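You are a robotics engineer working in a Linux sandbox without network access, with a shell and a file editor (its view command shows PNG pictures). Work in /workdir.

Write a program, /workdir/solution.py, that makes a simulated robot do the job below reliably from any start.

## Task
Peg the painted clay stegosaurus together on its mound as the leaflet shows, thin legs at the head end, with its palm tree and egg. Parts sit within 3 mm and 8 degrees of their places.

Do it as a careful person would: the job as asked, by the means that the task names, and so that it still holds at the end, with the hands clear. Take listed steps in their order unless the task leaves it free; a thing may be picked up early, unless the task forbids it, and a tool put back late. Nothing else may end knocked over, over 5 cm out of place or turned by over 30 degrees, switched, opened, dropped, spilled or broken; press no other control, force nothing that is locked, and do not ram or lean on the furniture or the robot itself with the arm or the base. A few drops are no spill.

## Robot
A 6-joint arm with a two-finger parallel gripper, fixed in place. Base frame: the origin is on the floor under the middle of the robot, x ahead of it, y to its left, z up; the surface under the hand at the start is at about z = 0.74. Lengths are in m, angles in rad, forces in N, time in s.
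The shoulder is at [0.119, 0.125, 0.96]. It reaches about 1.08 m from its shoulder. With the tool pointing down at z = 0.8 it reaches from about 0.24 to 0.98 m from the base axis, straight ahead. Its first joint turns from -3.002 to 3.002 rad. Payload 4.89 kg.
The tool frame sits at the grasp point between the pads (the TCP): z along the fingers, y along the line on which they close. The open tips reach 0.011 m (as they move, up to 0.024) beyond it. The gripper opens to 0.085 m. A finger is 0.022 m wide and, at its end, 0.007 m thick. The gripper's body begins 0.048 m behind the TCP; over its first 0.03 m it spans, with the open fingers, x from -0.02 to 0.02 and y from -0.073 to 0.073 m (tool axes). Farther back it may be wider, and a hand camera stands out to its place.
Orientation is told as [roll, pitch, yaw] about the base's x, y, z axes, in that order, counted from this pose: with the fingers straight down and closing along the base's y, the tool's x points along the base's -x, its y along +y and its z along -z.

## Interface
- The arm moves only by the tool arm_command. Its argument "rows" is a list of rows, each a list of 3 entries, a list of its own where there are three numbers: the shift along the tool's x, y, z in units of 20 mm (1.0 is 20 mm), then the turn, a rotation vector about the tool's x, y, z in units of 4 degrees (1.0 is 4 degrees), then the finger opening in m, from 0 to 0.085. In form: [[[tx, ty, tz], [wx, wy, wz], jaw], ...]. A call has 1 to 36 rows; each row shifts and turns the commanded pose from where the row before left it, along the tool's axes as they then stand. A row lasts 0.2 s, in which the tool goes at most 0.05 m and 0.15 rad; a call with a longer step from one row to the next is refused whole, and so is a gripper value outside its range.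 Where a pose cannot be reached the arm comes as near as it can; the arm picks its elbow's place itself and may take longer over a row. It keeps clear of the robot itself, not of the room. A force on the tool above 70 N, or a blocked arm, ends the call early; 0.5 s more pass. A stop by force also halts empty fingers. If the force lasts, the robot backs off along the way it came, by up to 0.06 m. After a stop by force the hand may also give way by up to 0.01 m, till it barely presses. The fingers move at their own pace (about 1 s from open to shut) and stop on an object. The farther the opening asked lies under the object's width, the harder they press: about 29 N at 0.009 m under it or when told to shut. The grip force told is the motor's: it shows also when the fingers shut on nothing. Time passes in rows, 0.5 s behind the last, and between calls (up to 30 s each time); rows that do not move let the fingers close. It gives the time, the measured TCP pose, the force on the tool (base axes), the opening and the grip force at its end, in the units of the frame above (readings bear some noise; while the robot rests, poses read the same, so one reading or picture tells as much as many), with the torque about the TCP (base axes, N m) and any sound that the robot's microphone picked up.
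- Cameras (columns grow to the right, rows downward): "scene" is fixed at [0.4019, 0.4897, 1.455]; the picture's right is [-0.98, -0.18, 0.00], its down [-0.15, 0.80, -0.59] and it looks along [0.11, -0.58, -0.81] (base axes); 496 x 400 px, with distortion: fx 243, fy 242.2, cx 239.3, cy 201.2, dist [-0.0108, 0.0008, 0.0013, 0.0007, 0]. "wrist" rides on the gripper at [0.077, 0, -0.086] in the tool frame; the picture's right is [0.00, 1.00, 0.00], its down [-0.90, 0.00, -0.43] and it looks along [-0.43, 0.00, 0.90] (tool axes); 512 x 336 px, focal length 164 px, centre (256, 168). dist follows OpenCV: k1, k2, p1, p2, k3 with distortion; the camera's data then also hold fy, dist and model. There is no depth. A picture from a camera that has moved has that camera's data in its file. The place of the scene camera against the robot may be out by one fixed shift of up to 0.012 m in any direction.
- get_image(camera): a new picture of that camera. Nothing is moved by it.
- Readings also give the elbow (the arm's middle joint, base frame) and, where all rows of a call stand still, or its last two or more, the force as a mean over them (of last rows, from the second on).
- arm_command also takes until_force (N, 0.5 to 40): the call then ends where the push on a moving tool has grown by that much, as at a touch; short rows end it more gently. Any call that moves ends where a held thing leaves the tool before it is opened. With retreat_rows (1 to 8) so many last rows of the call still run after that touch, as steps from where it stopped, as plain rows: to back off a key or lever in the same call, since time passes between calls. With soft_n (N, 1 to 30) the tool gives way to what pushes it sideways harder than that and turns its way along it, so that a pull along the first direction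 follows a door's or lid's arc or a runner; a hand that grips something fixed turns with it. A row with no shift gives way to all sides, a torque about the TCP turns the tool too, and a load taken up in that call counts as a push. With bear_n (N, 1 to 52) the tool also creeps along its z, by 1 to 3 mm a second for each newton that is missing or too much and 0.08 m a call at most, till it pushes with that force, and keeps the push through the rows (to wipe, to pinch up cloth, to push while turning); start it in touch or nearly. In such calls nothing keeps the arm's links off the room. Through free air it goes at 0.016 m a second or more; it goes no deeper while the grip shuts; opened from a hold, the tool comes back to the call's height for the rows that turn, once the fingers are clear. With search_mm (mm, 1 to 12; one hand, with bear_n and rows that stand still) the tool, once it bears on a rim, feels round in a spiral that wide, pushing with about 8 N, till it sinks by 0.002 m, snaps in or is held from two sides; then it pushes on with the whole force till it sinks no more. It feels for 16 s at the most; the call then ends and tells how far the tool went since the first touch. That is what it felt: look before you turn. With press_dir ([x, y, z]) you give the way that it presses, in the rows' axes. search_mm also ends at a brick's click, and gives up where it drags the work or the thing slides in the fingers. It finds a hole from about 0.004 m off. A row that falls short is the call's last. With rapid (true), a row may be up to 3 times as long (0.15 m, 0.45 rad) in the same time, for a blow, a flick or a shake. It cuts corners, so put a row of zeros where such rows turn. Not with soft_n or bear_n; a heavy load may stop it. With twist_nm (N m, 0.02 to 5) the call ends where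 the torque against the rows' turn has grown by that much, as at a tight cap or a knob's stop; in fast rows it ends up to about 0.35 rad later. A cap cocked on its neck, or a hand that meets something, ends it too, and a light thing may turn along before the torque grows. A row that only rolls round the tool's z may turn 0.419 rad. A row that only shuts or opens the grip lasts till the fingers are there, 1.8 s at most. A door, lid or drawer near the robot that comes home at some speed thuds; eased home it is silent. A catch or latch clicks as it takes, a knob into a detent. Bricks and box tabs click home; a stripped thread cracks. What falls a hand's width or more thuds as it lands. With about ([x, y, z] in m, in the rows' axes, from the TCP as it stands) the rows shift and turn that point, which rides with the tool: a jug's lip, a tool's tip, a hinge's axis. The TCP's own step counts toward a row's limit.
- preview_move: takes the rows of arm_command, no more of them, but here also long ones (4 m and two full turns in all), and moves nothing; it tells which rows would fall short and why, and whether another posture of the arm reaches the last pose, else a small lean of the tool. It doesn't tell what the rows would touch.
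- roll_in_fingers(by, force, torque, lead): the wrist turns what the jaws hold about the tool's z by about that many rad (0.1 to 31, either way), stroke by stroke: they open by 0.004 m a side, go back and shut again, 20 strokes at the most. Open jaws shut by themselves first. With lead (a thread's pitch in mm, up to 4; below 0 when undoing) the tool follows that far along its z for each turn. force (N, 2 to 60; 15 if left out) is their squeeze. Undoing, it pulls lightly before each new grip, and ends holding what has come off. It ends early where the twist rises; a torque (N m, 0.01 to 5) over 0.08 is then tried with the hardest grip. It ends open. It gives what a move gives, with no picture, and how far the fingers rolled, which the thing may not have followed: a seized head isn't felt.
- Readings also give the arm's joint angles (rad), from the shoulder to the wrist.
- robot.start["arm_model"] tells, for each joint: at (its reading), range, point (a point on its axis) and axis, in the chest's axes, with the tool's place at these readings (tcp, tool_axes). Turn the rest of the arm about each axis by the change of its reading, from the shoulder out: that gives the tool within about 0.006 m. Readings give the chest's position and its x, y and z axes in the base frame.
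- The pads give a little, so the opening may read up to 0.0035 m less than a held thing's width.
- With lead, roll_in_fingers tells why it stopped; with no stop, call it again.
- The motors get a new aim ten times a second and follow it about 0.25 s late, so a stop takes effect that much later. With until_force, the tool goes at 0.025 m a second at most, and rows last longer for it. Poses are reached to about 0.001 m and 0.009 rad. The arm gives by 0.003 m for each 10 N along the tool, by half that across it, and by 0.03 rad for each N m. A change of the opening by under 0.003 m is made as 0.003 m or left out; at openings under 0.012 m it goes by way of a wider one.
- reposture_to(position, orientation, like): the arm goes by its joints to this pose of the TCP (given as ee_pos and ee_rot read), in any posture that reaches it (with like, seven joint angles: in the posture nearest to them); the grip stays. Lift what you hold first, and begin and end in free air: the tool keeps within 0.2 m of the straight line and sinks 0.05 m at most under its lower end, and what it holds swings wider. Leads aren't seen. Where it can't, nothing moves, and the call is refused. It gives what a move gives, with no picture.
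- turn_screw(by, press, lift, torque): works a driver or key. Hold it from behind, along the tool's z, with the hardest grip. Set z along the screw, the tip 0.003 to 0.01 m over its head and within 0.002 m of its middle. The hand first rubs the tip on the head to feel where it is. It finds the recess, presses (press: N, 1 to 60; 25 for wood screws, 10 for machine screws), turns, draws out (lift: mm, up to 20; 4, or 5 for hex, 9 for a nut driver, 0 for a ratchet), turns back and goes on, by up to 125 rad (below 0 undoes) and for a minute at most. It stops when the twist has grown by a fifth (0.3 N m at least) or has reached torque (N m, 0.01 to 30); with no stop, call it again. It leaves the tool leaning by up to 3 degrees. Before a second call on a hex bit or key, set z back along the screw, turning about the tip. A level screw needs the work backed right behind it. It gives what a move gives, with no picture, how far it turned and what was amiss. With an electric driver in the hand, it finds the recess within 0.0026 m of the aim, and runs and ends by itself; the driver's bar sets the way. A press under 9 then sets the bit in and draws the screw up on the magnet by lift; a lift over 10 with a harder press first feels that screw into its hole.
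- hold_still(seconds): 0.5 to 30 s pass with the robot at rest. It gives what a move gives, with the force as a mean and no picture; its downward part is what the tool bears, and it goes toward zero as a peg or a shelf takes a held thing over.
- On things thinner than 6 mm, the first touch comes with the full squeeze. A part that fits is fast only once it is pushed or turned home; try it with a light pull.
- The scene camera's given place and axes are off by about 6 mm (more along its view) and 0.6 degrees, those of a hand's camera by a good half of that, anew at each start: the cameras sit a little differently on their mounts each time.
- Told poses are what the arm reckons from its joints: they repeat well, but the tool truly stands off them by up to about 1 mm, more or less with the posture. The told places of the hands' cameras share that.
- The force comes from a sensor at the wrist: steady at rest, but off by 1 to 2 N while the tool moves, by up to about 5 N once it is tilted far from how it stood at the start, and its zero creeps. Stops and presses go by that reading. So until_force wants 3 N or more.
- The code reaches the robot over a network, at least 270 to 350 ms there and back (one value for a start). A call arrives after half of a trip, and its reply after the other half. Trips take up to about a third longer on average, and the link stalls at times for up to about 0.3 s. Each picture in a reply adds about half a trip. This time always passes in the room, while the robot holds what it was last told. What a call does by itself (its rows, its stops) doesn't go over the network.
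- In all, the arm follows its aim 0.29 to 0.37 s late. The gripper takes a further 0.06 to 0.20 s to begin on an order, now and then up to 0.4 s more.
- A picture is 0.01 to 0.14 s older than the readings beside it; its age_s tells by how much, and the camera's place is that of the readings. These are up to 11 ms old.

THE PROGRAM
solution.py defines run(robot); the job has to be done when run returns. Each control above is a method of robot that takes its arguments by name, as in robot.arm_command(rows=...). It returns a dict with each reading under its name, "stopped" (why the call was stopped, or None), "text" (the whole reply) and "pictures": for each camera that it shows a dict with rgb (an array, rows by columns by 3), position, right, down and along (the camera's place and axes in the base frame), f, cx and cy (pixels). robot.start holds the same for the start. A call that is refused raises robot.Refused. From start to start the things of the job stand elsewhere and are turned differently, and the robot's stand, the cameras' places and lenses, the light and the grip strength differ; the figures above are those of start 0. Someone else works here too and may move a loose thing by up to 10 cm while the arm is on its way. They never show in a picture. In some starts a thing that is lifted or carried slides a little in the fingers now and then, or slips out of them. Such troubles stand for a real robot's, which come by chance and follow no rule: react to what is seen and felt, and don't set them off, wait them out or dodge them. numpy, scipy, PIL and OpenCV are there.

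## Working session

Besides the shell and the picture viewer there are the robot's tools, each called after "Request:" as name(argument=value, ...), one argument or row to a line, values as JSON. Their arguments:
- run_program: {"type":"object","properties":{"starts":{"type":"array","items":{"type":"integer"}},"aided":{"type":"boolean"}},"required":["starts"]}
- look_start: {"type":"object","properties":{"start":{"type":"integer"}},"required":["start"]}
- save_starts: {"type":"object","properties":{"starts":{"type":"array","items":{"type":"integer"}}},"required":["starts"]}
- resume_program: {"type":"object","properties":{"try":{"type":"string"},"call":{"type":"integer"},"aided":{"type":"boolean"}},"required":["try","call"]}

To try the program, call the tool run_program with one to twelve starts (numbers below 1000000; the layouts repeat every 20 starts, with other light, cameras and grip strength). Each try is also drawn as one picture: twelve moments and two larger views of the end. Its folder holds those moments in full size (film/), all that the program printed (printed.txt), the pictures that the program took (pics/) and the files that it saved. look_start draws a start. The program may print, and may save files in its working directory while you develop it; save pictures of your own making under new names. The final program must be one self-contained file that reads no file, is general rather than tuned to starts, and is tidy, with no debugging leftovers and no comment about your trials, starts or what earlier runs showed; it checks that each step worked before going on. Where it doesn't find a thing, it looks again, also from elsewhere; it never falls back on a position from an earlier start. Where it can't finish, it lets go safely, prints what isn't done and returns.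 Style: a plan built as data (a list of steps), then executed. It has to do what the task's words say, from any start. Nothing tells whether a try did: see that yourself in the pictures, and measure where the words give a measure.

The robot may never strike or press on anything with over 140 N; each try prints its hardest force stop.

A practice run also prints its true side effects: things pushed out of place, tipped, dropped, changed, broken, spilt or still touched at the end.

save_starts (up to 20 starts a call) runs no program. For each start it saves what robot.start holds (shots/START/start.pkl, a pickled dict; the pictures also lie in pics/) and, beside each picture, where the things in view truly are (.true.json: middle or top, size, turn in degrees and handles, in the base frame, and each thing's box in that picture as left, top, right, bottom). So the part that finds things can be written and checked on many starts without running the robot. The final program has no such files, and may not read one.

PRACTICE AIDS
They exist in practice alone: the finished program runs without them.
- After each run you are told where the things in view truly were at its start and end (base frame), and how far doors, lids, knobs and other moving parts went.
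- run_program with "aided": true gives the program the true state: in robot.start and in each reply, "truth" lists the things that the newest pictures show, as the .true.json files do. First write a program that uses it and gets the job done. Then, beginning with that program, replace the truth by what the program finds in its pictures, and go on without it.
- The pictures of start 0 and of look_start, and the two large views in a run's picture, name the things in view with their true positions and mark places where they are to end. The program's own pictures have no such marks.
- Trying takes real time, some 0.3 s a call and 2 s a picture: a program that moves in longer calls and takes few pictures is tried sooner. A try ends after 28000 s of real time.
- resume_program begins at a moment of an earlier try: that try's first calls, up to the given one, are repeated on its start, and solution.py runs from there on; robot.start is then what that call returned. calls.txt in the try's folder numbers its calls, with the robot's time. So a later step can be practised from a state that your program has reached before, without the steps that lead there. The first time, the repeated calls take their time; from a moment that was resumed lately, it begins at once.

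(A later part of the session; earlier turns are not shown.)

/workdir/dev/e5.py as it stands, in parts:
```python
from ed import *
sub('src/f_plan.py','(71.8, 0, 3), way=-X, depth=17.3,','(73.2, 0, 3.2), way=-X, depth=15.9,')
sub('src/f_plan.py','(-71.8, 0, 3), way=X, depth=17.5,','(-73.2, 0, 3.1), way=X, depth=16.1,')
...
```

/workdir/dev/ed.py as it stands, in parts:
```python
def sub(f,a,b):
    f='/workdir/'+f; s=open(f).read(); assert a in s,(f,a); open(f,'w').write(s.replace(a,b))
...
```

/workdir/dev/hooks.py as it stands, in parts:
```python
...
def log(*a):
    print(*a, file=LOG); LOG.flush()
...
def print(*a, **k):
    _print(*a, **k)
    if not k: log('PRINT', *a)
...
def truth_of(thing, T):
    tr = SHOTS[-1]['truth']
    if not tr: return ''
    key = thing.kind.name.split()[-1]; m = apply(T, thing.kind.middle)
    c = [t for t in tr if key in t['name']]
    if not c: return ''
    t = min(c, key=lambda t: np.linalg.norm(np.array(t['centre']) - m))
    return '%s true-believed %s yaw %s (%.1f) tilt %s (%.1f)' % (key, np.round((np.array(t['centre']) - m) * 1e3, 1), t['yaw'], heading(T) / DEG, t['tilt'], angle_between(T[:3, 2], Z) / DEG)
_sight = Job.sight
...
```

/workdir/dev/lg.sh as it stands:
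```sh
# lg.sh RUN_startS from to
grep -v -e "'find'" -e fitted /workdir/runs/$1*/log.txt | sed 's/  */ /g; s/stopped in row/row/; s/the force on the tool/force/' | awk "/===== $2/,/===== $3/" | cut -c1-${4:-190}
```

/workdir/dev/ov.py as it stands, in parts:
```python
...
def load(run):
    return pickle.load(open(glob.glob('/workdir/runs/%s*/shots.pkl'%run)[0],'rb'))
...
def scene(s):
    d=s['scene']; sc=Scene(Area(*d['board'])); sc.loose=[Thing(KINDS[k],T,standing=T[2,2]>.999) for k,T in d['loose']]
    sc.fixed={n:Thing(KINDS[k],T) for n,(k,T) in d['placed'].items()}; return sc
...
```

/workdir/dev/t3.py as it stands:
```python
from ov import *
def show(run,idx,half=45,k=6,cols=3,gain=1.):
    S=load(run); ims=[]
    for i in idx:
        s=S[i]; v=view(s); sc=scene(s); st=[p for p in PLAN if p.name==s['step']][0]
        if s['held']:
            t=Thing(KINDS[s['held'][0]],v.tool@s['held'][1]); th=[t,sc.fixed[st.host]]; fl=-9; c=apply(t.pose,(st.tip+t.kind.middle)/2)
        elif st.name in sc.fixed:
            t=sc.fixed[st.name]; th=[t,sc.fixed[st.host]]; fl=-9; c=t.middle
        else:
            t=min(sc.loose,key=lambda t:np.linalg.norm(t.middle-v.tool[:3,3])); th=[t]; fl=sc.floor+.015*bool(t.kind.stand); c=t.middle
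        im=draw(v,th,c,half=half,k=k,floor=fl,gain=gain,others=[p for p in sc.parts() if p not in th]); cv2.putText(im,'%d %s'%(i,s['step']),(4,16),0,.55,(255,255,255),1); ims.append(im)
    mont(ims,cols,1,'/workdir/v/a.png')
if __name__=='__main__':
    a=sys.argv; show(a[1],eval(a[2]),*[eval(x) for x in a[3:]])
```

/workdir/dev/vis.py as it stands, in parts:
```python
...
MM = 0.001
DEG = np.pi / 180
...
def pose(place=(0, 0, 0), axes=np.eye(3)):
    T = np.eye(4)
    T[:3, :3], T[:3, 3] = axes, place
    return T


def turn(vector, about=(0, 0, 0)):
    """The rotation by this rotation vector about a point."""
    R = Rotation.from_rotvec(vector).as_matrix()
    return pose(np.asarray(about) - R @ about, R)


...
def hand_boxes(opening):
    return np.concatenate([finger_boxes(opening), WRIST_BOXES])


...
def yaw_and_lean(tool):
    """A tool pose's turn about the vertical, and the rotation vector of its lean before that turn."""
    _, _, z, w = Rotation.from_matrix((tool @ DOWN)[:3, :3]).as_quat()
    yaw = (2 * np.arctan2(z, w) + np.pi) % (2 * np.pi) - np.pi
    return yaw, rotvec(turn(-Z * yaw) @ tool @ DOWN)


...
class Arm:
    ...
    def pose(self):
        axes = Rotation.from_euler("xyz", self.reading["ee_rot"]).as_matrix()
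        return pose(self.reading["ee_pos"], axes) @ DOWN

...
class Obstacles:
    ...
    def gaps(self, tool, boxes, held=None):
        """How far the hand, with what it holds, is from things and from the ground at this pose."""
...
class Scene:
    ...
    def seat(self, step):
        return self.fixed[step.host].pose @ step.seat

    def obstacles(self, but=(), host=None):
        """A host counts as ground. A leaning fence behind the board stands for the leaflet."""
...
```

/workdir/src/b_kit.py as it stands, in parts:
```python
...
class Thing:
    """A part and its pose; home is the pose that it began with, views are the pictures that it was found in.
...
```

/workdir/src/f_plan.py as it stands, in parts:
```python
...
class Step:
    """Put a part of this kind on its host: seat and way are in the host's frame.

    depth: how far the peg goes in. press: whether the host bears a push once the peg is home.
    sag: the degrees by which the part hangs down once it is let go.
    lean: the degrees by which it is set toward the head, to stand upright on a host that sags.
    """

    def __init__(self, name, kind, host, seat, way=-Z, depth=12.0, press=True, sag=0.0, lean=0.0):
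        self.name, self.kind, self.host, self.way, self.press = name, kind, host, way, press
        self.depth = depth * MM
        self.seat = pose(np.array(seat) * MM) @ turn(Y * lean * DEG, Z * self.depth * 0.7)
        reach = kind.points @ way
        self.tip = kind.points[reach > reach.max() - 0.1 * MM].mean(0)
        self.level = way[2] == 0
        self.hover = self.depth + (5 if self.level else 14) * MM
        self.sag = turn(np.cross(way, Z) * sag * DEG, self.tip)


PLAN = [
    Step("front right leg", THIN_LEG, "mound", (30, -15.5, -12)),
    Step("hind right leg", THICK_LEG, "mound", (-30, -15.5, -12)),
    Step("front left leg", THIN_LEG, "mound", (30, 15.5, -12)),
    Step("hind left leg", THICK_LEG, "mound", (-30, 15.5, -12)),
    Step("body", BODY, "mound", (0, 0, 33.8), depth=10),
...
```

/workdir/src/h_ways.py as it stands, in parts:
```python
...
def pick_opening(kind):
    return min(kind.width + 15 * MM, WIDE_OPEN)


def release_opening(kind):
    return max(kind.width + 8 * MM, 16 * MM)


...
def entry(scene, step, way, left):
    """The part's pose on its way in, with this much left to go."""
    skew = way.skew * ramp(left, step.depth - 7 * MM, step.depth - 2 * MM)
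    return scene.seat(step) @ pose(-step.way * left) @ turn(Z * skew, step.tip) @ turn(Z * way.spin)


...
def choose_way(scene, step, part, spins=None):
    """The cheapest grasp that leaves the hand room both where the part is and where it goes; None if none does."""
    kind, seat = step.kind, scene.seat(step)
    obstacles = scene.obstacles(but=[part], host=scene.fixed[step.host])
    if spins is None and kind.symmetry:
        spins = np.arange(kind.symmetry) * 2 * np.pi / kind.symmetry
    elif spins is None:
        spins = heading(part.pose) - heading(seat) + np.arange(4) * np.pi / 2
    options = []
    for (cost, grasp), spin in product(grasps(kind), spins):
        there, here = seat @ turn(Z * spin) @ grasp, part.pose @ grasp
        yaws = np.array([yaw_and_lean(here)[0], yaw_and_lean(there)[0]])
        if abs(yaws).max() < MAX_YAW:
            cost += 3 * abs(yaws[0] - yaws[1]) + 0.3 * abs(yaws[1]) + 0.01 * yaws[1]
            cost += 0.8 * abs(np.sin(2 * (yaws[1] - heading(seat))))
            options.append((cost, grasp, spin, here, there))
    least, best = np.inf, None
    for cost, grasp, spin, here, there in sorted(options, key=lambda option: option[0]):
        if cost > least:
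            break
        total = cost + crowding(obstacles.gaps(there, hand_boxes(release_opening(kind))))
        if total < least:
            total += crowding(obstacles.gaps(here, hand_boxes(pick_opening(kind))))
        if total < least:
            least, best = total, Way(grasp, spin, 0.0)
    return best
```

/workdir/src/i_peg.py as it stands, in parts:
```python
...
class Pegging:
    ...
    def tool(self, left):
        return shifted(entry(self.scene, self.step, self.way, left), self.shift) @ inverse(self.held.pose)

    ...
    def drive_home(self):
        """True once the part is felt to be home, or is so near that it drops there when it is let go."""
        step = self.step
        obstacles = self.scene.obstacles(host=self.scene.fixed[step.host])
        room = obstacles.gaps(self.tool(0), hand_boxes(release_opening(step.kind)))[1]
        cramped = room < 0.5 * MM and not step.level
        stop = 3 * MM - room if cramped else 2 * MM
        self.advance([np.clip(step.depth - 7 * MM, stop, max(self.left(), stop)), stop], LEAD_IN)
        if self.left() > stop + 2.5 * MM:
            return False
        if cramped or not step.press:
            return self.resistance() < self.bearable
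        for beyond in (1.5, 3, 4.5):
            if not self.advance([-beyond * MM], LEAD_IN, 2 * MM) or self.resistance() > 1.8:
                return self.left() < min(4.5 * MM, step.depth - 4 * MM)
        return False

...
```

Request:
run_program(
  starts=[23,24,25,26,27,28,29,30,31,32,33,34],
  aided=true,
)

```text
start 23: the program ran to its end; ended at 478 s after 230 calls; force stops 0; side effects: none; picture: runs/013_start23/film.png
truly, at the start (base frame, m): thin green leg middle [0.578, 0.225, 0.782], turned -90.0 degrees; thin green leg middle [0.578, 0.125, 0.782], turned -90.0 degrees; thick green leg middle [0.578, 0.075, 0.782], turned -90.0 degrees; thick green leg middle [0.578, 0.175, 0.782], turned -90.0 degrees; green dinosaur body middle [0.773, 0.365, 0.78], turned -90.0 degrees; green dinosaur head middle [0.588, 0.378, 0.765], turned -90.0 degrees; green dinosaur tail middle [0.678, 0.363, 0.764], turned -90.0 degrees; yellow back plate middle [0.583, -0.065, 0.771], turned -90.0 degrees; orange back plate middle [0.583, -0.185, 0.774], turned -90.0 degrees; red back plate middle [0.643, -0.065, 0.778], turned -90.0 degrees; orange back plate middle [0.583, -0.125, 0.774], turned -90.0 degrees; yellow back plate middle [0.643, -0.125, 0.771], turned -90.0 degrees; cream tail spike middle [0.578, -0.005, 0.774], turned -90.0 degrees; brown palm trunk middle [0.728, -0.065, 0.814], turned -90.0 degrees; green palm crown middle [0.793, -0.13, 0.765], turned -90.0 degrees; blue clay egg middle [0.728, -0.185, 0.772], turned -90.0 degrees
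truly, at the end (base frame, m): thin green leg middle [0.723, 0.151, 0.788], turned -90.0 degrees; thick green leg middle [0.723, 0.091, 0.788], turned -90.0 degrees; green dinosaur body middle [0.739, 0.121, 0.834], turned -90.0 degrees; green dinosaur head middle [0.739, 0.217, 0.821], turned -90.0 degrees; green dinosaur tail middle [0.739, 0.011, 0.82], turned -90.0 degrees; yellow back plate middle [0.739, 0.173, 0.86], turned -90.0 degrees; orange back plate middle [0.739, 0.095, 0.869], turned -90.0 degrees; red back plate middle [0.739, 0.121, 0.875], turned -90.0 degrees; orange back plate middle [0.739, 0.149, 0.869], turned -90.0 degrees; yellow back plate middle [0.739, 0.069, 0.86], turned -92.0 degrees; cream tail spike middle [0.578, -0.005, 0.774], turned -90.0 degrees; brown palm trunk middle [0.728, -0.065, 0.814], turned -90.0 degrees; green palm crown middle [0.793, -0.13, 0.765], turned -90.0 degrees; blue clay egg middle [0.728, -0.185, 0.772], turned -90.0 degrees; brown clay mound middle [0.738, 0.12, 0.762], turned -90.0 degrees; figure parts board middle [0.688, 0.12, 0.753], turned -90.0 degrees
Stopped: there is no room for the hand at the inner tail spike.
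Not done: inner tail spike, outer tail spike, egg, palm trunk, palm crown

start 24: the program ran to its end; ended at 463 s after 219 calls; force stops 0; side effects: none; picture: runs/013_start24/film.png
truly, at the start (base frame, m): thin green leg middle [0.578, 0.225, 0.782], turned -90.0 degrees; thin green leg middle [0.578, 0.125, 0.782], turned -90.0 degrees; thick green leg middle [0.578, 0.075, 0.782], turned -90.0 degrees; thick green leg middle [0.578, 0.175, 0.782], turned -90.0 degrees; green dinosaur body middle [0.773, 0.365, 0.78], turned -90.0 degrees; green dinosaur head middle [0.588, 0.378, 0.765], turned -90.0 degrees; green dinosaur tail middle [0.678, 0.363, 0.764], turned -90.0 degrees; yellow back plate middle [0.583, -0.065, 0.771], turned -90.0 degrees; orange back plate middle [0.583, -0.185, 0.774], turned -90.0 degrees; red back plate middle [0.643, -0.065, 0.778], turned -90.0 degrees; orange back plate middle [0.583, -0.125, 0.774], turned -90.0 degrees; yellow back plate middle [0.643, -0.125, 0.771], turned -90.0 degrees; brown palm trunk middle [0.728, -0.065, 0.814], turned -90.0 degrees; green palm crown middle [0.793, -0.13, 0.765], turned -90.0 degrees; blue clay egg middle [0.728, -0.185, 0.772], turned -90.0 degrees
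truly, at the end (base frame, m): thin green leg middle [0.723, 0.151, 0.788], turned -90.0 degrees; thick green leg middle [0.723, 0.091, 0.788], turned -90.0 degrees; green dinosaur body middle [0.739, 0.121, 0.834], turned -90.0 degrees; green dinosaur head middle [0.739, 0.217, 0.821], turned -91.0 degrees; green dinosaur tail middle [0.739, 0.011, 0.82], turned -90.0 degrees; yellow back plate middle [0.739, 0.174, 0.86], turned -89.0 degrees; orange back plate middle [0.739, 0.095, 0.869], turned -88.0 degrees; red back plate middle [0.739, 0.121, 0.875], turned -89.0 degrees; orange back plate middle [0.739, 0.149, 0.869], turned -89.0 degrees; yellow back plate middle [0.74, 0.069, 0.86], turned -90.0 degrees; cream tail spike middle [0.578, -0.005, 0.774], turned -90.0 degrees; brown palm trunk middle [0.728, -0.065, 0.814], turned -90.0 degrees; green palm crown middle [0.793, -0.13, 0.765], turned -90.0 degrees; blue clay egg middle [0.728, -0.185, 0.772], turned -90.0 degrees; brown clay mound middle [0.738, 0.12, 0.762], turned -90.0 degrees; figure parts board middle [0.688, 0.12, 0.753], turned -90.0 degrees
Stopped: there is no room for the hand at the inner tail spike.
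Not done: inner tail spike, outer tail spike, egg, palm trunk, palm crown

start 25: the program ran to its end; ended at 446 s after 218 calls; force stops 0; side effects: none; picture: runs/013_start25/film.png
truly, at the start (base frame, m): thin green leg middle [0.578, 0.225, 0.782], turned -90.0 degrees; thin green leg middle [0.578, 0.125, 0.782], turned -90.0 degrees; thick green leg middle [0.578, 0.075, 0.782], turned -90.0 degrees; thick green leg middle [0.578, 0.175, 0.782], turned -90.0 degrees; green dinosaur body middle [0.773, 0.365, 0.78], turned -90.0 degrees; green dinosaur head middle [0.588, 0.378, 0.765], turned -90.0 degrees; green dinosaur tail middle [0.678, 0.363, 0.764], turned -90.0 degrees; yellow back plate middle [0.583, -0.065, 0.771], turned -90.0 degrees; orange back plate middle [0.583, -0.185, 0.774], turned -90.0 degrees; red back plate middle [0.643, -0.065, 0.778], turned -90.0 degrees; orange back plate middle [0.583, -0.125, 0.774], turned -90.0 degrees; yellow back plate middle [0.643, -0.125, 0.771], turned -90.0 degrees; cream tail spike middle [0.643, -0.185, 0.774], turned -90.0 degrees; cream tail spike middle [0.578, -0.005, 0.774], turned -90.0 degrees; brown palm trunk middle [0.728, -0.065, 0.814], turned -90.0 degrees; green palm crown middle [0.793, -0.13, 0.765], turned -90.0 degrees
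truly, at the end (base frame, m): thin green leg middle [0.722, 0.15, 0.788], turned -90.0 degrees; thick green leg middle [0.722, 0.09, 0.788], turned -91.0 degrees; green dinosaur body middle [0.737, 0.119, 0.834], turned -90.0 degrees; green dinosaur head middle [0.738, 0.215, 0.821], turned -91.0 degrees; green dinosaur tail middle [0.737, 0.009, 0.82], turned -90.0 degrees; yellow back plate middle [0.738, 0.171, 0.86], turned -90.0 degrees; orange back plate middle [0.737, 0.092, 0.869], turned -89.0 degrees; red back plate middle [0.737, 0.12, 0.875], turned -89.0 degrees; orange back plate middle [0.737, 0.147, 0.869], turned -90.0 degrees; yellow back plate middle [0.737, 0.067, 0.86], turned -88.0 degrees; cream tail spike middle [0.643, -0.185, 0.774], turned -90.0 degrees; cream tail spike middle [0.578, -0.005, 0.774], turned -90.0 degrees; brown palm trunk middle [0.728, -0.065, 0.814], turned -90.0 degrees; green palm crown middle [0.793, -0.13, 0.765], turned -90.0 degrees; blue clay egg middle [0.728, -0.185, 0.772], turned -90.0 degrees; brown clay mound middle [0.738, 0.12, 0.762], turned -90.0 degrees
Stopped: there is no room for the hand at the inner tail spike.
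Not done: inner tail spike, outer tail spike, egg, palm trunk, palm crown

start 26: the program ran to its end; ended at 455 s after 232 calls; force stops 0; side effects: none; picture: runs/013_start26/film.png
truly, at the start (base frame, m): thin green leg middle [0.578, 0.225, 0.782], turned -90.0 degrees; thin green leg middle [0.578, 0.125, 0.782], turned -90.0 degrees; thick green leg middle [0.578, 0.075, 0.782], turned -90.0 degrees; thick green leg middle [0.578, 0.175, 0.782], turned -90.0 degrees; green dinosaur body middle [0.773, 0.365, 0.78], turned -90.0 degrees; green dinosaur head middle [0.588, 0.378, 0.765], turned -90.0 degrees; green dinosaur tail middle [0.678, 0.363, 0.764], turned -90.0 degrees; yellow back plate middle [0.583, -0.065, 0.771], turned -90.0 degrees; orange back plate middle [0.583, -0.185, 0.774], turned -90.0 degrees; red back plate middle [0.643, -0.065, 0.778], turned -90.0 degrees; orange back plate middle [0.583, -0.125, 0.774], turned -90.0 degrees; yellow back plate middle [0.643, -0.125, 0.771], turned -90.0 degrees; cream tail spike middle [0.643, -0.185, 0.774], turned -90.0 degrees; cream tail spike middle [0.578, -0.005, 0.774], turned -90.0 degrees; brown palm trunk middle [0.728, -0.065, 0.814], turned -90.0 degrees; green palm crown middle [0.793, -0.13, 0.765], turned -90.0 degrees
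truly, at the end (base frame, m): thick green leg middle [0.723, 0.091, 0.788], turned -90.0 degrees; green dinosaur body middle [0.738, 0.121, 0.834], turned -90.0 degrees; green dinosaur head middle [0.738, 0.217, 0.821], turned -90.0 degrees; green dinosaur tail middle [0.737, 0.011, 0.82], turned -90.0 degrees; yellow back plate middle [0.738, 0.173, 0.86], turned -90.0 degrees; orange back plate middle [0.737, 0.095, 0.869], turned -90.0 degrees; red back plate middle [0.738, 0.121, 0.875], turned -92.0 degrees; orange back plate middle [0.738, 0.148, 0.869], turned -89.0 degrees; yellow back plate middle [0.738, 0.069, 0.86], turned -90.0 degrees; cream tail spike middle [0.578, -0.005, 0.774], turned -90.0 degrees; brown palm trunk middle [0.728, -0.065, 0.814], turned -90.0 degrees; green palm crown middle [0.793, -0.13, 0.765], turned -90.0 degrees; blue clay egg middle [0.728, -0.185, 0.772], turned -90.0 degrees; brown clay mound middle [0.738, 0.12, 0.762], turned -90.0 degrees; figure parts board middle [0.688, 0.12, 0.753], turned -90.0 degrees; dinosaur leaflet middle [0.998, 0.225, 0.873], turned -95.0 degrees
Stopped: there is no room for the hand at the inner tail spike.
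Not done: inner tail spike, outer tail spike, egg, palm trunk, palm crown

start 27: the program ran to its end; ended at 448 s after 219 calls; force stops 0; side effects: none; picture: runs/013_start27/film.png
truly, at the start (base frame, m): thin green leg middle [0.578, 0.225, 0.782], turned -90.0 degrees; thin green leg middle [0.578, 0.125, 0.782], turned -90.0 degrees; thick green leg middle [0.578, 0.075, 0.782], turned -90.0 degrees; thick green leg middle [0.578, 0.175, 0.782], turned -90.0 degrees; green dinosaur body middle [0.773, 0.365, 0.78], turned -90.0 degrees; green dinosaur head middle [0.588, 0.378, 0.765], turned -90.0 degrees; green dinosaur tail middle [0.678, 0.363, 0.764], turned -90.0 degrees; yellow back plate middle [0.583, -0.065, 0.771], turned -90.0 degrees; orange back plate middle [0.583, -0.185, 0.774], turned -90.0 degrees; red back plate middle [0.643, -0.065, 0.778], turned -90.0 degrees; orange back plate middle [0.583, -0.125, 0.774], turned -90.0 degrees; yellow back plate middle [0.643, -0.125, 0.771], turned -90.0 degrees; cream tail spike middle [0.643, -0.185, 0.774], turned -90.0 degrees; cream tail spike middle [0.578, -0.005, 0.774], turned -90.0 degrees; brown palm trunk middle [0.728, -0.065, 0.814], turned -90.0 degrees; green palm crown middle [0.793, -0.13, 0.765], turned -90.0 degrees
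truly, at the end (base frame, m): thin green leg middle [0.722, 0.15, 0.788], turned -90.0 degrees; thick green leg middle [0.722, 0.09, 0.788], turned -90.0 degrees; green dinosaur body middle [0.737, 0.121, 0.834], turned -90.0 degrees; green dinosaur head middle [0.737, 0.216, 0.821], turned -90.0 degrees; green dinosaur tail middle [0.737, 0.011, 0.82], turned -90.0 degrees; yellow back plate middle [0.737, 0.173, 0.86], turned -90.0 degrees; orange back plate middle [0.737, 0.094, 0.869], turned -89.0 degrees; red back plate middle [0.737, 0.121, 0.875], turned -91.0 degrees; orange back plate middle [0.737, 0.148, 0.869], turned -90.0 degrees; yellow back plate middle [0.737, 0.069, 0.86], turned -89.0 degrees; cream tail spike middle [0.643, -0.185, 0.774], turned -90.0 degrees; cream tail spike middle [0.578, -0.005, 0.774], turned -90.0 degrees; brown palm trunk middle [0.728, -0.065, 0.814], turned -90.0 degrees; green palm crown middle [0.793, -0.13, 0.765], turned -90.0 degrees; blue clay egg middle [0.728, -0.185, 0.772], turned -90.0 degrees; brown clay mound middle [0.738, 0.12, 0.762], turned -90.0 degrees
Stopped: there is no room for the hand at the inner tail spike.
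Not done: inner tail spike, outer tail spike, egg, palm trunk, palm crown

start 28: the program ran to its end; ended at 495 s after 236 calls; force stops 0; side effects: none; picture: runs/013_start28/film.png
truly, at the start (base frame, m): thin green leg middle [0.578, 0.225, 0.782], turned -90.0 degrees; thin green leg middle [0.578, 0.125, 0.782], turned -90.0 degrees; thick green leg middle [0.578, 0.075, 0.782], turned -90.0 degrees; thick green leg middle [0.578, 0.175, 0.782], turned -90.0 degrees; green dinosaur body middle [0.773, 0.365, 0.78], turned -90.0 degrees; green dinosaur head middle [0.588, 0.378, 0.765], turned -90.0 degrees; green dinosaur tail middle [0.678, 0.363, 0.764], turned -90.0 degrees; yellow back plate middle [0.583, -0.065, 0.771], turned -90.0 degrees; orange back plate middle [0.583, -0.185, 0.774], turned -90.0 degrees; red back plate middle [0.643, -0.065, 0.778], turned -90.0 degrees; orange back plate middle [0.583, -0.125, 0.774], turned -90.0 degrees; cream tail spike middle [0.643, -0.185, 0.774], turned -90.0 degrees; cream tail spike middle [0.578, -0.005, 0.774], turned -90.0 degrees; brown palm trunk middle [0.728, -0.065, 0.814], turned -90.0 degrees; green palm crown middle [0.793, -0.13, 0.765], turned -90.0 degrees; blue clay egg middle [0.728, -0.185, 0.772], turned -90.0 degrees
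truly, at the end (base frame, m): thin green leg middle [0.722, 0.151, 0.788], turned -90.0 degrees; thick green leg middle [0.722, 0.091, 0.788], turned -90.0 degrees; green dinosaur body middle [0.737, 0.121, 0.834], turned -90.0 degrees; green dinosaur head middle [0.737, 0.216, 0.821], turned -90.0 degrees; green dinosaur tail middle [0.736, 0.011, 0.82], turned -90.0 degrees; yellow back plate middle [0.737, 0.173, 0.86], turned -88.0 degrees; orange back plate middle [0.737, 0.093, 0.869], turned -88.0 degrees; red back plate middle [0.737, 0.121, 0.875], turned -90.0 degrees; orange back plate middle [0.737, 0.147, 0.869], turned -89.0 degrees; yellow back plate middle [0.737, 0.069, 0.86], turned -89.0 degrees; cream tail spike middle [0.578, -0.005, 0.774], turned -90.0 degrees; brown palm trunk middle [0.728, -0.065, 0.814], turned -90.0 degrees; green palm crown middle [0.793, -0.13, 0.765], turned -90.0 degrees; blue clay egg middle [0.728, -0.185, 0.772], turned -90.0 degrees; brown clay mound middle [0.738, 0.12, 0.762], turned -90.0 degrees; figure parts board middle [0.688, 0.12, 0.753], turned -90.0 degrees
Stopped: there is no room for the hand at the inner tail spike.
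Not done: inner tail spike, outer tail spike, egg, palm trunk, palm crown

start 29: the program ran to its end; ended at 491 s after 229 calls; force stops 0; side effects: none; picture: runs/013_start29/film.png
truly, at the start (base frame, m): thin green leg middle [0.578, 0.225, 0.782], turned -90.0 degrees; thin green leg middle [0.578, 0.125, 0.782], turned -90.0 degrees; thick green leg middle [0.578, 0.075, 0.782], turned -90.0 degrees; thick green leg middle [0.578, 0.175, 0.782], turned -90.0 degrees; green dinosaur body middle [0.773, 0.365, 0.78], turned -90.0 degrees; green dinosaur head middle [0.588, 0.378, 0.765], turned -90.0 degrees; green dinosaur tail middle [0.678, 0.363, 0.764], turned -90.0 degrees; yellow back plate middle [0.583, -0.065, 0.771], turned -90.0 degrees; orange back plate middle [0.583, -0.185, 0.774], turned -90.0 degrees; red back plate middle [0.643, -0.065, 0.778], turned -90.0 degrees; orange back plate middle [0.583, -0.125, 0.774], turned -90.0 degrees; yellow back plate middle [0.643, -0.125, 0.771], turned -90.0 degrees; cream tail spike middle [0.578, -0.005, 0.774], turned -90.0 degrees; brown palm trunk middle [0.728, -0.065, 0.814], turned -90.0 degrees; green palm crown middle [0.793, -0.13, 0.765], turned -90.0 degrees; blue clay egg middle [0.728, -0.185, 0.772], turned -90.0 degrees
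truly, at the end (base frame, m): thin green leg middle [0.723, 0.15, 0.788], turned -90.0 degrees; thick green leg middle [0.723, 0.09, 0.788], turned -90.0 degrees; green dinosaur body middle [0.739, 0.121, 0.834], turned -90.0 degrees; green dinosaur head middle [0.739, 0.217, 0.821], turned -90.0 degrees; green dinosaur tail middle [0.739, 0.011, 0.82], turned -90.0 degrees; yellow back plate middle [0.739, 0.173, 0.86], turned -91.0 degrees; orange back plate middle [0.74, 0.095, 0.869], turned -90.0 degrees; red back plate middle [0.739, 0.121, 0.875], turned -89.0 degrees; orange back plate middle [0.739, 0.148, 0.869], turned -91.0 degrees; yellow back plate middle [0.74, 0.069, 0.86], turned -90.0 degrees; cream tail spike middle [0.578, -0.005, 0.774], turned -90.0 degrees; brown palm trunk middle [0.728, -0.065, 0.814], turned -90.0 degrees; green palm crown middle [0.793, -0.13, 0.765], turned -90.0 degrees; blue clay egg middle [0.728, -0.185, 0.772], turned -90.0 degrees; brown clay mound middle [0.738, 0.12, 0.762], turned -90.0 degrees; figure parts board middle [0.688, 0.12, 0.753], turned -90.0 degrees
Stopped: there is no room for the hand at the inner tail spike.
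Not done: inner tail spike, outer tail spike, egg, palm trunk, palm crown

start 30: the program ran to its end; ended at 491 s after 244 calls; force stops 0; side effects: none; picture: runs/013_start30/film.png
truly, at the start (base frame, m): thin green leg middle [0.578, 0.225, 0.782], turned -90.0 degrees; thin green leg middle [0.578, 0.125, 0.782], turned -90.0 degrees; thick green leg middle [0.578, 0.075, 0.782], turned -90.0 degrees; thick green leg middle [0.578, 0.175, 0.782], turned -90.0 degrees; green dinosaur body middle [0.773, 0.365, 0.78], turned -90.0 degrees; green dinosaur head middle [0.588, 0.378, 0.765], turned -90.0 degrees; green dinosaur tail middle [0.678, 0.363, 0.764], turned -90.0 degrees; yellow back plate middle [0.583, -0.065, 0.771], turned -90.0 degrees; orange back plate middle [0.583, -0.185, 0.774], turned -90.0 degrees; red back plate middle [0.643, -0.065, 0.778], turned -90.0 degrees; orange back plate middle [0.583, -0.125, 0.774], turned -90.0 degrees; yellow back plate middle [0.643, -0.125, 0.771], turned -90.0 degrees; cream tail spike middle [0.643, -0.185, 0.774], turned -90.0 degrees; cream tail spike middle [0.578, -0.005, 0.774], turned -90.0 degrees; brown palm trunk middle [0.728, -0.065, 0.814], turned -90.0 degrees; green palm crown middle [0.793, -0.13, 0.765], turned -90.0 degrees
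truly, at the end (base frame, m): thick green leg middle [0.723, 0.089, 0.788], turned -89.0 degrees; green dinosaur body middle [0.738, 0.119, 0.834], turned -90.0 degrees; green dinosaur head middle [0.739, 0.214, 0.821], turned -90.0 degrees; green dinosaur tail middle [0.738, 0.009, 0.82], turned -90.0 degrees; yellow back plate middle [0.738, 0.171, 0.86], turned -90.0 degrees; orange back plate middle [0.738, 0.092, 0.869], turned -91.0 degrees; red back plate middle [0.738, 0.119, 0.875], turned -89.0 degrees; orange back plate middle [0.738, 0.146, 0.869], turned -90.0 degrees; yellow back plate middle [0.738, 0.066, 0.86], turned -90.0 degrees; cream tail spike middle [0.578, -0.005, 0.774], turned -90.0 degrees; brown palm trunk middle [0.728, -0.065, 0.814], turned -90.0 degrees; green palm crown middle [0.793, -0.13, 0.765], turned -90.0 degrees; blue clay egg middle [0.728, -0.185, 0.772], turned -90.0 degrees; brown clay mound middle [0.738, 0.12, 0.762], turned -90.0 degrees; figure parts board middle [0.688, 0.12, 0.753], turned -90.0 degrees; dinosaur leaflet middle [0.985, 0.228, 0.873], turned -81.0 degrees
Stopped: there is no room for the hand at the inner tail spike.
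Not done: inner tail spike, outer tail spike, egg, palm trunk, palm crown

start 31: the program ran to its end; ended at 483 s after 233 calls; force stops 0; side effects: none; picture: runs/013_start31/film.png
truly, at the start (base frame, m): thin green leg middle [0.578, 0.225, 0.782], turned -90.0 degrees; thin green leg middle [0.578, 0.125, 0.782], turned -90.0 degrees; thick green leg middle [0.578, 0.075, 0.782], turned -90.0 degrees; thick green leg middle [0.578, 0.175, 0.782], turned -90.0 degrees; green dinosaur body middle [0.773, 0.365, 0.78], turned -90.0 degrees; green dinosaur head middle [0.588, 0.378, 0.765], turned -90.0 degrees; green dinosaur tail middle [0.678, 0.363, 0.764], turned -90.0 degrees; yellow back plate middle [0.583, -0.065, 0.771], turned -90.0 degrees; orange back plate middle [0.583, -0.185, 0.774], turned -90.0 degrees; red back plate middle [0.643, -0.065, 0.778], turned -90.0 degrees; orange back plate middle [0.583, -0.125, 0.774], turned -90.0 degrees; yellow back plate middle [0.643, -0.125, 0.771], turned -90.0 degrees; cream tail spike middle [0.643, -0.185, 0.774], turned -90.0 degrees; cream tail spike middle [0.578, -0.005, 0.774], turned -90.0 degrees; brown palm trunk middle [0.728, -0.065, 0.814], turned -90.0 degrees; green palm crown middle [0.793, -0.13, 0.765], turned -90.0 degrees
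truly, at the end (base frame, m): thin green leg middle [0.723, 0.15, 0.788], turned -90.0 degrees; thick green leg middle [0.723, 0.09, 0.788], turned -91.0 degrees; green dinosaur body middle [0.739, 0.119, 0.834], turned -90.0 degrees; green dinosaur head middle [0.738, 0.215, 0.821], turned -90.0 degrees; green dinosaur tail middle [0.739, 0.009, 0.82], turned -90.0 degrees; yellow back plate middle [0.739, 0.171, 0.86], turned -88.0 degrees; orange back plate middle [0.739, 0.092, 0.869], turned -90.0 degrees; red back plate middle [0.739, 0.119, 0.875], turned -89.0 degrees; orange back plate middle [0.738, 0.146, 0.869], turned -90.0 degrees; yellow back plate middle [0.739, 0.067, 0.86], turned -89.0 degrees; cream tail spike middle [0.578, -0.005, 0.774], turned -90.0 degrees; brown palm trunk middle [0.728, -0.065, 0.814], turned -90.0 degrees; green palm crown middle [0.793, -0.13, 0.765], turned -90.0 degrees; blue clay egg middle [0.728, -0.185, 0.772], turned -90.0 degrees; brown clay mound middle [0.738, 0.12, 0.762], turned -90.0 degrees; figure parts board middle [0.688, 0.12, 0.753], turned -90.0 degrees
Stopped: there is no room for the hand at the inner tail spike.
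Not done: inner tail spike, outer tail spike, egg, palm trunk, palm crown

start 32: the program ran to its end; ended at 437 s after 222 calls; force stops 0; side effects: none; picture: runs/013_start32/film.png
truly, at the start (base frame, m): thin green leg middle [0.578, 0.225, 0.782], turned -90.0 degrees; thin green leg middle [0.578, 0.125, 0.782], turned -90.0 degrees; thick green leg middle [0.578, 0.075, 0.782], turned -90.0 degrees; thick green leg middle [0.578, 0.175, 0.782], turned -90.0 degrees; green dinosaur body middle [0.773, 0.365, 0.78], turned -90.0 degrees; green dinosaur head middle [0.588, 0.378, 0.765], turned -90.0 degrees; green dinosaur tail middle [0.678, 0.363, 0.764], turned -90.0 degrees; yellow back plate middle [0.583, -0.065, 0.771], turned -90.0 degrees; orange back plate middle [0.583, -0.185, 0.774], turned -90.0 degrees; red back plate middle [0.643, -0.065, 0.778], turned -90.0 degrees; orange back plate middle [0.583, -0.125, 0.774], turned -90.0 degrees; yellow back plate middle [0.643, -0.125, 0.771], turned -90.0 degrees; cream tail spike middle [0.643, -0.185, 0.774], turned -90.0 degrees; brown palm trunk middle [0.728, -0.065, 0.814], turned -90.0 degrees; green palm crown middle [0.793, -0.13, 0.765], turned -90.0 degrees; blue clay egg middle [0.728, -0.185, 0.772], turned -90.0 degrees
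truly, at the end (base frame, m): thin green leg middle [0.722, 0.15, 0.788], turned -90.0 degrees; thick green leg middle [0.722, 0.09, 0.788], turned -90.0 degrees; green dinosaur body middle [0.737, 0.12, 0.834], turned -90.0 degrees; green dinosaur head middle [0.737, 0.216, 0.821], turned -90.0 degrees; green dinosaur tail middle [0.736, 0.01, 0.82], turned -90.0 degrees; yellow back plate middle [0.736, 0.172, 0.86], turned -90.0 degrees; orange back plate middle [0.737, 0.093, 0.869], turned -89.0 degrees; red back plate middle [0.737, 0.12, 0.875], turned -89.0 degrees; orange back plate middle [0.737, 0.147, 0.869], turned -90.0 degrees; yellow back plate middle [0.736, 0.068, 0.86], turned -89.0 degrees; cream tail spike middle [0.643, -0.185, 0.774], turned -90.0 degrees; cream tail spike middle [0.578, -0.005, 0.774], turned -90.0 degrees; brown palm trunk middle [0.728, -0.065, 0.814], turned -90.0 degrees; green palm crown middle [0.793, -0.13, 0.765], turned -90.0 degrees; blue clay egg middle [0.728, -0.185, 0.772], turned -90.0 degrees; brown clay mound middle [0.738, 0.12, 0.762], turned -90.0 degrees
Stopped: there is no room for the hand at the inner tail spike.
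Not done: inner tail spike, outer tail spike, egg, palm trunk, palm crown

start 33: the program ran to its end; ended at 443 s after 217 calls; force stops 0; side effects: none; picture: runs/013_start33/film.png
truly, at the start (base frame, m): thin green leg middle [0.578, 0.225, 0.782], turned -90.0 degrees; thin green leg middle [0.578, 0.125, 0.782], turned -90.0 degrees; thick green leg middle [0.578, 0.075, 0.782], turned -90.0 degrees; thick green leg middle [0.578, 0.175, 0.782], turned -90.0 degrees; green dinosaur body middle [0.773, 0.365, 0.78], turned -90.0 degrees; green dinosaur head middle [0.588, 0.378, 0.765], turned -90.0 degrees; green dinosaur tail middle [0.678, 0.363, 0.764], turned -90.0 degrees; yellow back plate middle [0.583, -0.065, 0.771], turned -90.0 degrees; orange back plate middle [0.583, -0.185, 0.774], turned -90.0 degrees; red back plate middle [0.643, -0.065, 0.778], turned -90.0 degrees; orange back plate middle [0.583, -0.125, 0.774], turned -90.0 degrees; yellow back plate middle [0.643, -0.125, 0.771], turned -90.0 degrees; cream tail spike middle [0.643, -0.185, 0.774], turned -90.0 degrees; brown palm trunk middle [0.728, -0.065, 0.814], turned -90.0 degrees; green palm crown middle [0.793, -0.13, 0.765], turned -90.0 degrees; blue clay egg middle [0.728, -0.185, 0.772], turned -90.0 degrees
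truly, at the end (base frame, m): thick green leg middle [0.722, 0.09, 0.788], turned -90.0 degrees; green dinosaur body middle [0.738, 0.119, 0.834], turned -90.0 degrees; green dinosaur head middle [0.738, 0.215, 0.821], turned -90.0 degrees; green dinosaur tail middle [0.738, 0.009, 0.82], turned -90.0 degrees; yellow back plate middle [0.738, 0.171, 0.86], turned -92.0 degrees; orange back plate middle [0.738, 0.092, 0.869], turned -91.0 degrees; red back plate middle [0.738, 0.119, 0.875], turned -91.0 degrees; orange back plate middle [0.738, 0.146, 0.869], turned -92.0 degrees; yellow back plate middle [0.738, 0.067, 0.86], turned -92.0 degrees; cream tail spike middle [0.643, -0.185, 0.774], turned -90.0 degrees; cream tail spike middle [0.578, -0.005, 0.774], turned -90.0 degrees; brown palm trunk middle [0.728, -0.065, 0.814], turned -90.0 degrees; green palm crown middle [0.793, -0.13, 0.765], turned -90.0 degrees; blue clay egg middle [0.728, -0.185, 0.772], turned -90.0 degrees; brown clay mound middle [0.738, 0.12, 0.762], turned -90.0 degrees; figure parts board middle [0.688, 0.12, 0.753], turned -90.0 degrees
Stopped: there is no room for the hand at the inner tail spike.
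Not done: inner tail spike, outer tail spike, egg, palm trunk, palm crown

start 34: the program ran to its end; ended at 482 s after 226 calls; force stops 0; side effects: none; picture: runs/013_start34/film.png
truly, at the start (base frame, m): thin green leg middle [0.578, 0.225, 0.782], turned -90.0 degrees; thin green leg middle [0.578, 0.125, 0.782], turned -90.0 degrees; thick green leg middle [0.578, 0.075, 0.782], turned -90.0 degrees; thick green leg middle [0.578, 0.175, 0.782], turned -90.0 degrees; green dinosaur body middle [0.773, 0.365, 0.78], turned -90.0 degrees; green dinosaur head middle [0.588, 0.378, 0.765], turned -90.0 degrees; green dinosaur tail middle [0.678, 0.363, 0.764], turned -90.0 degrees; yellow back plate middle [0.583, -0.065, 0.771], turned -90.0 degrees; orange back plate middle [0.583, -0.185, 0.774], turned -90.0 degrees; red back plate middle [0.643, -0.065, 0.778], turned -90.0 degrees; orange back plate middle [0.583, -0.125, 0.774], turned -90.0 degrees; yellow back plate middle [0.643, -0.125, 0.771], turned -90.0 degrees; cream tail spike middle [0.578, -0.005, 0.774], turned -90.0 degrees; brown palm trunk middle [0.728, -0.065, 0.814], turned -90.0 degrees; green palm crown middle [0.793, -0.13, 0.765], turned -90.0 degrees; blue clay egg middle [0.728, -0.185, 0.772], turned -90.0 degrees
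truly, at the end (base frame, m): thick green leg middle [0.722, 0.09, 0.788], turned -90.0 degrees; green dinosaur body middle [0.737, 0.119, 0.834], turned -91.0 degrees; green dinosaur head middle [0.738, 0.215, 0.821], turned -90.0 degrees; green dinosaur tail middle [0.736, 0.009, 0.82], turned -90.0 degrees; yellow back plate middle [0.737, 0.172, 0.86], turned -90.0 degrees; orange back plate middle [0.737, 0.093, 0.869], turned -92.0 degrees; red back plate middle [0.737, 0.119, 0.875], turned -90.0 degrees; orange back plate middle [0.737, 0.146, 0.869], turned -91.0 degrees; yellow back plate middle [0.737, 0.067, 0.86], turned -92.0 degrees; cream tail spike middle [0.578, -0.005, 0.774], turned -90.0 degrees; brown palm trunk middle [0.728, -0.065, 0.814], turned -90.0 degrees; green palm crown middle [0.793, -0.13, 0.765], turned -90.0 degrees; blue clay egg middle [0.728, -0.185, 0.772], turned -90.0 degrees; brown clay mound middle [0.738, 0.12, 0.762], turned -90.0 degrees; figure parts board middle [0.688, 0.12, 0.753], turned -90.0 degrees; dinosaur leaflet middle [0.984, 0.121, 0.873], turned -88.0 degrees
tail: the tail was not where it had been seen
Stopped: there is no room for the hand at the inner tail spike.
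Not done: inner tail spike, outer tail spike, egg, palm trunk, palm crown
```

```bash
cd /workdir/dev && python - <<'E'
from ed import *
sub('src/f_plan.py','''        self.level = way[2] == 0
''','''        self.level = way[2] == 0
        self.short = 0.0 if press else 2 * MM
''')
sub('src/f_plan.py','''depth: how far the peg goes in. press: whether the host bears a push once the peg is home.''','''depth: how far the peg goes in.
    press: whether the host bears a push once the peg is home; if not, the part is let go just short of that.''')
sub('src/h_ways.py','there, here = seat @ turn(Z * spin) @ grasp, part.pose @ grasp','there, here = seat @ pose(-step.way * step.short) @ turn(Z * spin) @ grasp, part.pose @ grasp')
sub('src/i_peg.py','''        room = obstacles.gaps(self.tool(0), hand_boxes(release_opening(step.kind)))[1]
        cramped = room < 0.5 * MM and not step.level
        stop = 3 * MM - room if cramped else 2 * MM
''','''        room = obstacles.gaps(self.tool(step.short), hand_boxes(release_opening(step.kind)))[1]
        cramped = room < 0.5 * MM and not step.level
        stop = max(2 * MM, step.short + 2 * MM - room) if cramped else 2 * MM
''')
E
bash lib.sh; cat > t14.py <<'E'
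from ov import *
import time
S=load(sys.argv[1]); s=[s for s in S if s['step']][0]; sc=scene(s)
for st in PLAN:
    t=time.time(); part=min([p for p in sc.loose if p.kind is st.kind],key=lambda p:np.linalg.norm(p.middle-sc.seat(st)[:3,3]))
    w=choose_way(sc,st,part); ob=sc.obstacles(but=[part],host=sc.fixed[st.host])
    there=entry(sc,st,w,st.short)@w.grasp; y,l=yaw_and_lean(there)
    print('%-20s yaw %4.0f>%4.0f lean %s gaps there %s here %s %.1fs'%(st.name,yaw_and_lean(part.pose@w.grasp)[0]/DEG,y/DEG,np.round(l[:2]/DEG),ob.gaps(there,hand_boxes(release_opening(st.kind)))*1e3,ob.gaps(part.pose@w.grasp,hand_boxes(pick_opening(st.kind)))*1e3,time.time()-t))
    sc.loose.remove(part); sc.fixed[st.name]=Thing(st.kind,sc.fixed[st.host].home@st.seat@st.sag@turn(Z*w.spin))
E
python t14.py 013_start23; cat > off.py <<'E'
import sys,glob,re
for f in sorted(glob.glob('/workdir/runs/%s*/log.txt'%sys.argv[1])):
    t=open(f).read(); out=[]
    for part in t.split('===== ')[1:]:
        o=re.findall(r'OFF (.*?) (\d) (\S+)',part); n=part.count('SIGHT')
        if part.startswith('inspect'): out.append('| '+' '.join(x[2] for x in o))
        else: out.append('>'.join(x[2] for x in o)+('(%d)'%n if n>1 else ''))
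    print(f.split('/')[-2][9:],' '.join(out))
E
python off.py 013; python st.py 013 | cut -d'|' -f1-6 | cut -c1-150
```

```text
front right leg      yaw    0>   0 lean [0. 0.] gaps there [20.   6.4] here [6.04 7.02] 0.8s
hind right leg       yaw    0>   0 lean [0. 0.] gaps there [12.62  6.62] here [30.27  7.53] 0.8s
front left leg       yaw   -0>  -0 lean [0. 0.] gaps there [14.53  6.4 ] here [5.97 7.03] 0.8s
hind left leg        yaw   -0>  -0 lean [0. 0.] gaps there [12.62  6.62] here [20.    7.35] 0.8s
body                 yaw  -90> -90 lean [0. 0.] gaps there [20.12 20.  ] here [36.74 15.73] 0.0s
head                 yaw   90>  90 lean [0. 0.] gaps there [50.56 14.76] here [35.03  4.19] 0.0s
tail                 yaw  -90> -90 lean [0. 0.] gaps there [50.47 16.58] here [20.    3.73] 0.0s
front yellow plate   yaw  -91> -90 lean [0. 0.] gaps there [20.    3.17] here [26.45 11.49] 0.1s
front orange plate   yaw  -90> -90 lean [0. 0.] gaps there [7.63 9.45] here [32.23 10.1 ] 0.1s
red plate            yaw  -90> -90 lean [0. 0.] gaps there [ 6.86 10.6 ] here [ 4.93 10.17] 0.1s
hind orange plate    yaw  -90> -90 lean [0. 0.] gaps there [5.94 9.45] here [29.72 10.18] 0.0s
hind yellow plate    yaw  -91> -90 lean [0. 0.] gaps there [5.61 3.17] here [35.67 11.62] 0.1s
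inner tail spike     yaw  -90> -90 lean [0. 8.] gaps there [33.12  6.14] here [20.    4.65] 1.1s
outer tail spike     yaw  -90> -90 lean [ 0. -1.] gaps there [10.7   6.26] here [42.02  4.59] 0.8s
egg                  yaw  -15> -15 lean [  0. -16.] gaps there [5.28 2.51] here [32.89  3.08] 3.5s
palm trunk           yaw   -0>  -0 lean [0. 0.] gaps there [13.58 20.  ] here [ 7.14 20.  ] 0.8s
palm crown           yaw   -1>  -0 lean [0. 0.] gaps there [29.   25.74] here [31.61  8.43] 0.5s
23 -1.4 -1.3 -0.3 -0.5 -0.1 -0.4 0.1 1.1 3.5>-0.5 1.9 2.0 0.7 
24 -0.2 -0.5 0.5 -0.0 -0.3 -0.7 -0.2 -0.2 1.6 2.4>0.1 0.6 0.2 
25 0.3 -0.6 1.1 -0.2 -0.4 -0.6 -0.1 0.1 -0.3 1.1 1.0 0.6 
26 -0.4 -0.7 -0.2 0.0 -0.6 -1.3 -0.2 1.7 3.1>-0.3 1.9 1.7 0.9 
27 0.1 -0.4 0.5 1.2(2) -0.4 -0.7 -0.2 -0.6 1.5 1.6 1.5 0.4 
28 0.2 -0.8 0.2 0.1 -0.3(2) -0.8 -0.1 1.5(2) 2.6>-0.4 2.0 2.5>-0.6 1.4 
29 0.9 -0.4 0.3 -0.2 -0.3 -0.9 -0.2 0.2 -1.3 0.0 0.1(2) -0.4 
30 -0.8 -0.8(2) 0.2 -0.6 -0.5 -0.7 -0.1(2) 0.6 -0.7 3.5>-0.1 1.5 1.6 
31 -0.2 -0.8 -0.3 -0.4 -0.3 -0.6 0.1 1.4 3.8>-0.9 1.3 3.3>-0.5 1.1(2) 
32 -0.7 -0.5 -0.1 -0.3 -0.4 -1.1 -0.4 1.1 -0.1 1.3 1.3 0.5 
33 -0.2 -0.9 0.3 -0.4 -0.4 -0.8 0.1 0.9 2.0 1.2 1.1 0.9 
34 -0.7 -0.7(2) 0.5 0.2 -0.2 -0.4 -0.0 0.4 1.5 1.9 0.7 1.0 
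013_start23 inner tail spike:0  | sits [] rem [(0.71, 'orange plate'), (0.73, 'orange plate')]
013_start24 inner tail spike:0  | sits [] rem [(0.71, 'yellow plate'), (0.79, 'orange plate')]
013_start25 inner tail spike:0  | sits [] rem [(0.82, 'body'), (0.84, 'orange plate')]
013_start26 front right leg:1 z1.7>1.7|front left leg:1 z1.9>1.9|front yellow plate:1 z1.9>1.8|front orange plate:1 z1.6>1.5|hind orange plate:1 z1.7>
013_start27 hind left leg:2 |inner tail spike:0  | sits [] rem [(0.75, 'red plate'), (0.75, 'yellow plate')]
013_start28 body:2 |front yellow plate:2 z1.3>4.9|inner tail spike:0  | sits [] rem [(0.72, 'orange plate'), (0.76, 'red plate')]
013_start29 hind orange plate:2 |inner tail spike:0  | sits [] rem [(0.74, 'yellow plate'), (0.77, 'orange plate')]
013_start30 hind right leg:2 |tail:2 |inner tail spike:0  | sits [] rem [(0.73, 'orange plate'), (0.74, 'yellow plate')]
013_start31 front orange plate:1 z-3.8>-1.7|red plate:1 z-1.8>-1.7|hind yellow plate:2 |inner tail spike:0  | sits [] rem [(0.7, 'yellow plate'), (0.7
013_start32 inner tail spike:0  | sits [] rem [(0.83, 'body'), (0.89, 'head')]
013_start33 inner tail spike:0  | sits [] rem [(0.38, 'thick leg'), (0.38, 'thin leg')]
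013_start34 hind right leg:2 |body:1 z-1.8>-1.7|inner tail spike:0  | sits [] rem [(0.0, 'tail'), (0.72, 'yellow plate')]
```

```bash
cd /workdir/dev && grep -E "'measure'\] thi" ../runs/013_start33/log.txt | grep remeasure | sed 's/  */ /g' | cut -c26-130 | head -8; grep -E "SIGHT" ../runs/013_start31/log.txt | sed 's/  */ /g; s/true-believed//g' | cut -c1-100; bash lg.sh 013_start28 "front yellow" "front orange" 150 | grep -E "look|SIGHT"; python t3.py 013_start33 "(12,13,17)" 45 4 3
```

```text
re'] thin leg v [12] sup 0.89 n 55 err 0.27 d [-0.31 -0.13 -0.06] [-0. -0. -0.] at [577.8 124.7 782.2] hd
re'] thin leg v [6, 11, 10, 12] sup 0.96 n 309 err 0.25 d [-0.08 -0.03 -0.05] [ 0. -0. 0.] at [578. 124.8
re'] thin leg v [13] sup 0.96 n 79 err 0.25 d [-0.33 0.03 -0.08] [-0. -0. -0.] at [577.7 124.9 782.2] hd 
re'] thin leg v [6, 11, 10, 12, 13] sup 0.96 n 388 err 0.24 d [-0.14 -0. -0.13] [ 0. -0. 0.] at [577.9 12
re'] thick leg v [16] sup 1.00 n 67 err 0.09 d [-0.13 -0.3 -0.07] [-0. -0. 0.] at [577.9 74.6 782.1] hd 0
re'] thick leg v [6, 11, 7, 16] sup 0.98 n 350 err 0.19 d [-0.05 -0.03 -0.05] [-0. -0. 0.] at [578. 74.9 
re'] thick leg v [17] sup 0.93 n 101 err 0.37 d [-0.3 -0.05 -0.12] [ 0. -0. -0.] at [577.7 74.8 782. ] hd
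re'] thick leg v [6, 11, 7, 16, 17] sup 0.98 n 450 err 0.22 d [-0.13 -0.02 -0.14] [-0. -0. 0.] at [577.9 
 SIGHT leg  [ 0.4 0. -1. ] yaw -90.0 (-0.0) tilt 0 (0.1) | as gripped [ 0.2 -0.2 -1.1] | mound  [-0.
 SIGHT leg  [-0.2 0. -0.8] yaw -90.0 (0.0) tilt 0 (0.2) | as gripped [-0.2 -0.2 -0.8] | mound  [-0.5
 SIGHT leg  [-0.3 0.8 -1. ] yaw -90.0 (0.0) tilt 0 (0.2) | as gripped [-0.6 0.6 -1.1] | mound  [-0.5
 SIGHT leg  [-0.6 0.4 -1. ] yaw -90.0 (0.0) tilt 0 (0.2) | as gripped [-0.5 0.2 -1. ] | mound  [-0.4
 SIGHT body  [-0.4 0.3 -1.5] yaw -90.0 (90.2) tilt 0 (0.5) | as gripped [-0.6 0.3 -1.4] | mound  [-0
 SIGHT head  [-0.2 -0.5 -0.4] yaw -91.0 (89.2) tilt 0 (0.4) | as gripped [-0.4 -0.2 -0.4] | body  [ 
 SIGHT tail  [ 0.2 -0.5 -1.1] yaw -85.0 (94.9) tilt 0 (0.1) | as gripped [-0.2 -0.7 -1.1] | body  [-
 SIGHT plate  [ 0. 0. -0.5] yaw -90.0 (89.9) tilt 0 (0.1) | as gripped [ 0. 0.1 -0.5] | body  [-0.1 
 SIGHT plate  [-0.3 -0.2 -1.7] yaw -90.0 (89.8) tilt 1 (0.1) | as gripped [-0.2 0.1 -3.8] | body  [-
 SIGHT plate  [-0.4 -0.3 -1.7] yaw -90.0 (89.9) tilt 0 (0.9) | as gripped [-0.5 0. -1.8] | body  [-0
 SIGHT plate  [-0.3 0.1 -1.2] yaw -90.0 (90.3) tilt 0 (0.1) | as gripped [-0.4 0.1 -1.2] | body  [ 0
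 SIGHT plate  [-0.3 -1. -1.5] yaw -90.0 (90.3) tilt 1 (1.2) | as gripped [-0.4 -0.4 -1.1] | body  [-
 SIGHT plate  [ 0.2 -0.1 -1. ] yaw -89.0 (90.6) tilt 1 (1.5) | as gripped [ 0.2 -0.2 -1. ] | body  [
 301.4 look 41 TRUTH yellow back plate [0.583, -0.065, 0.771] yaw -90.0 tilt 0
 304.9 look 42 TRUTH yellow back plate [0.583, -0.065, 0.771] yaw -90.0 tilt 0
 314.6 look 43 TRUTH yellow back plate [0.739, 0.172, 0.887] yaw -89.0 tilt 0
 SIGHT plate true-believed [-0.1 0.8 4.9] yaw -89.0 (89.5) tilt 0 (5.9) | as gripped [-0. -0.2 1.3] | body true-believed [ 0.8 -1.2 0.2] yaw -90.0 (90
 325.5 look 44 TRUTH yellow back plate [0.734, 0.174, 0.893] yaw -89.0 tilt 6
 SIGHT plate true-believed [-0.4 -0.3 1.1] yaw -89.0 (89.1) tilt 6 (5.9) | as gripped [-0.6 -0.6 1.1] | body true-believed [ 0.4 -0.4 0.2] yaw -90.0 (
 337.8 look 45 TRUTH yellow back plate [0.737, 0.173, 0.86] yaw -88.0 tilt 0
```

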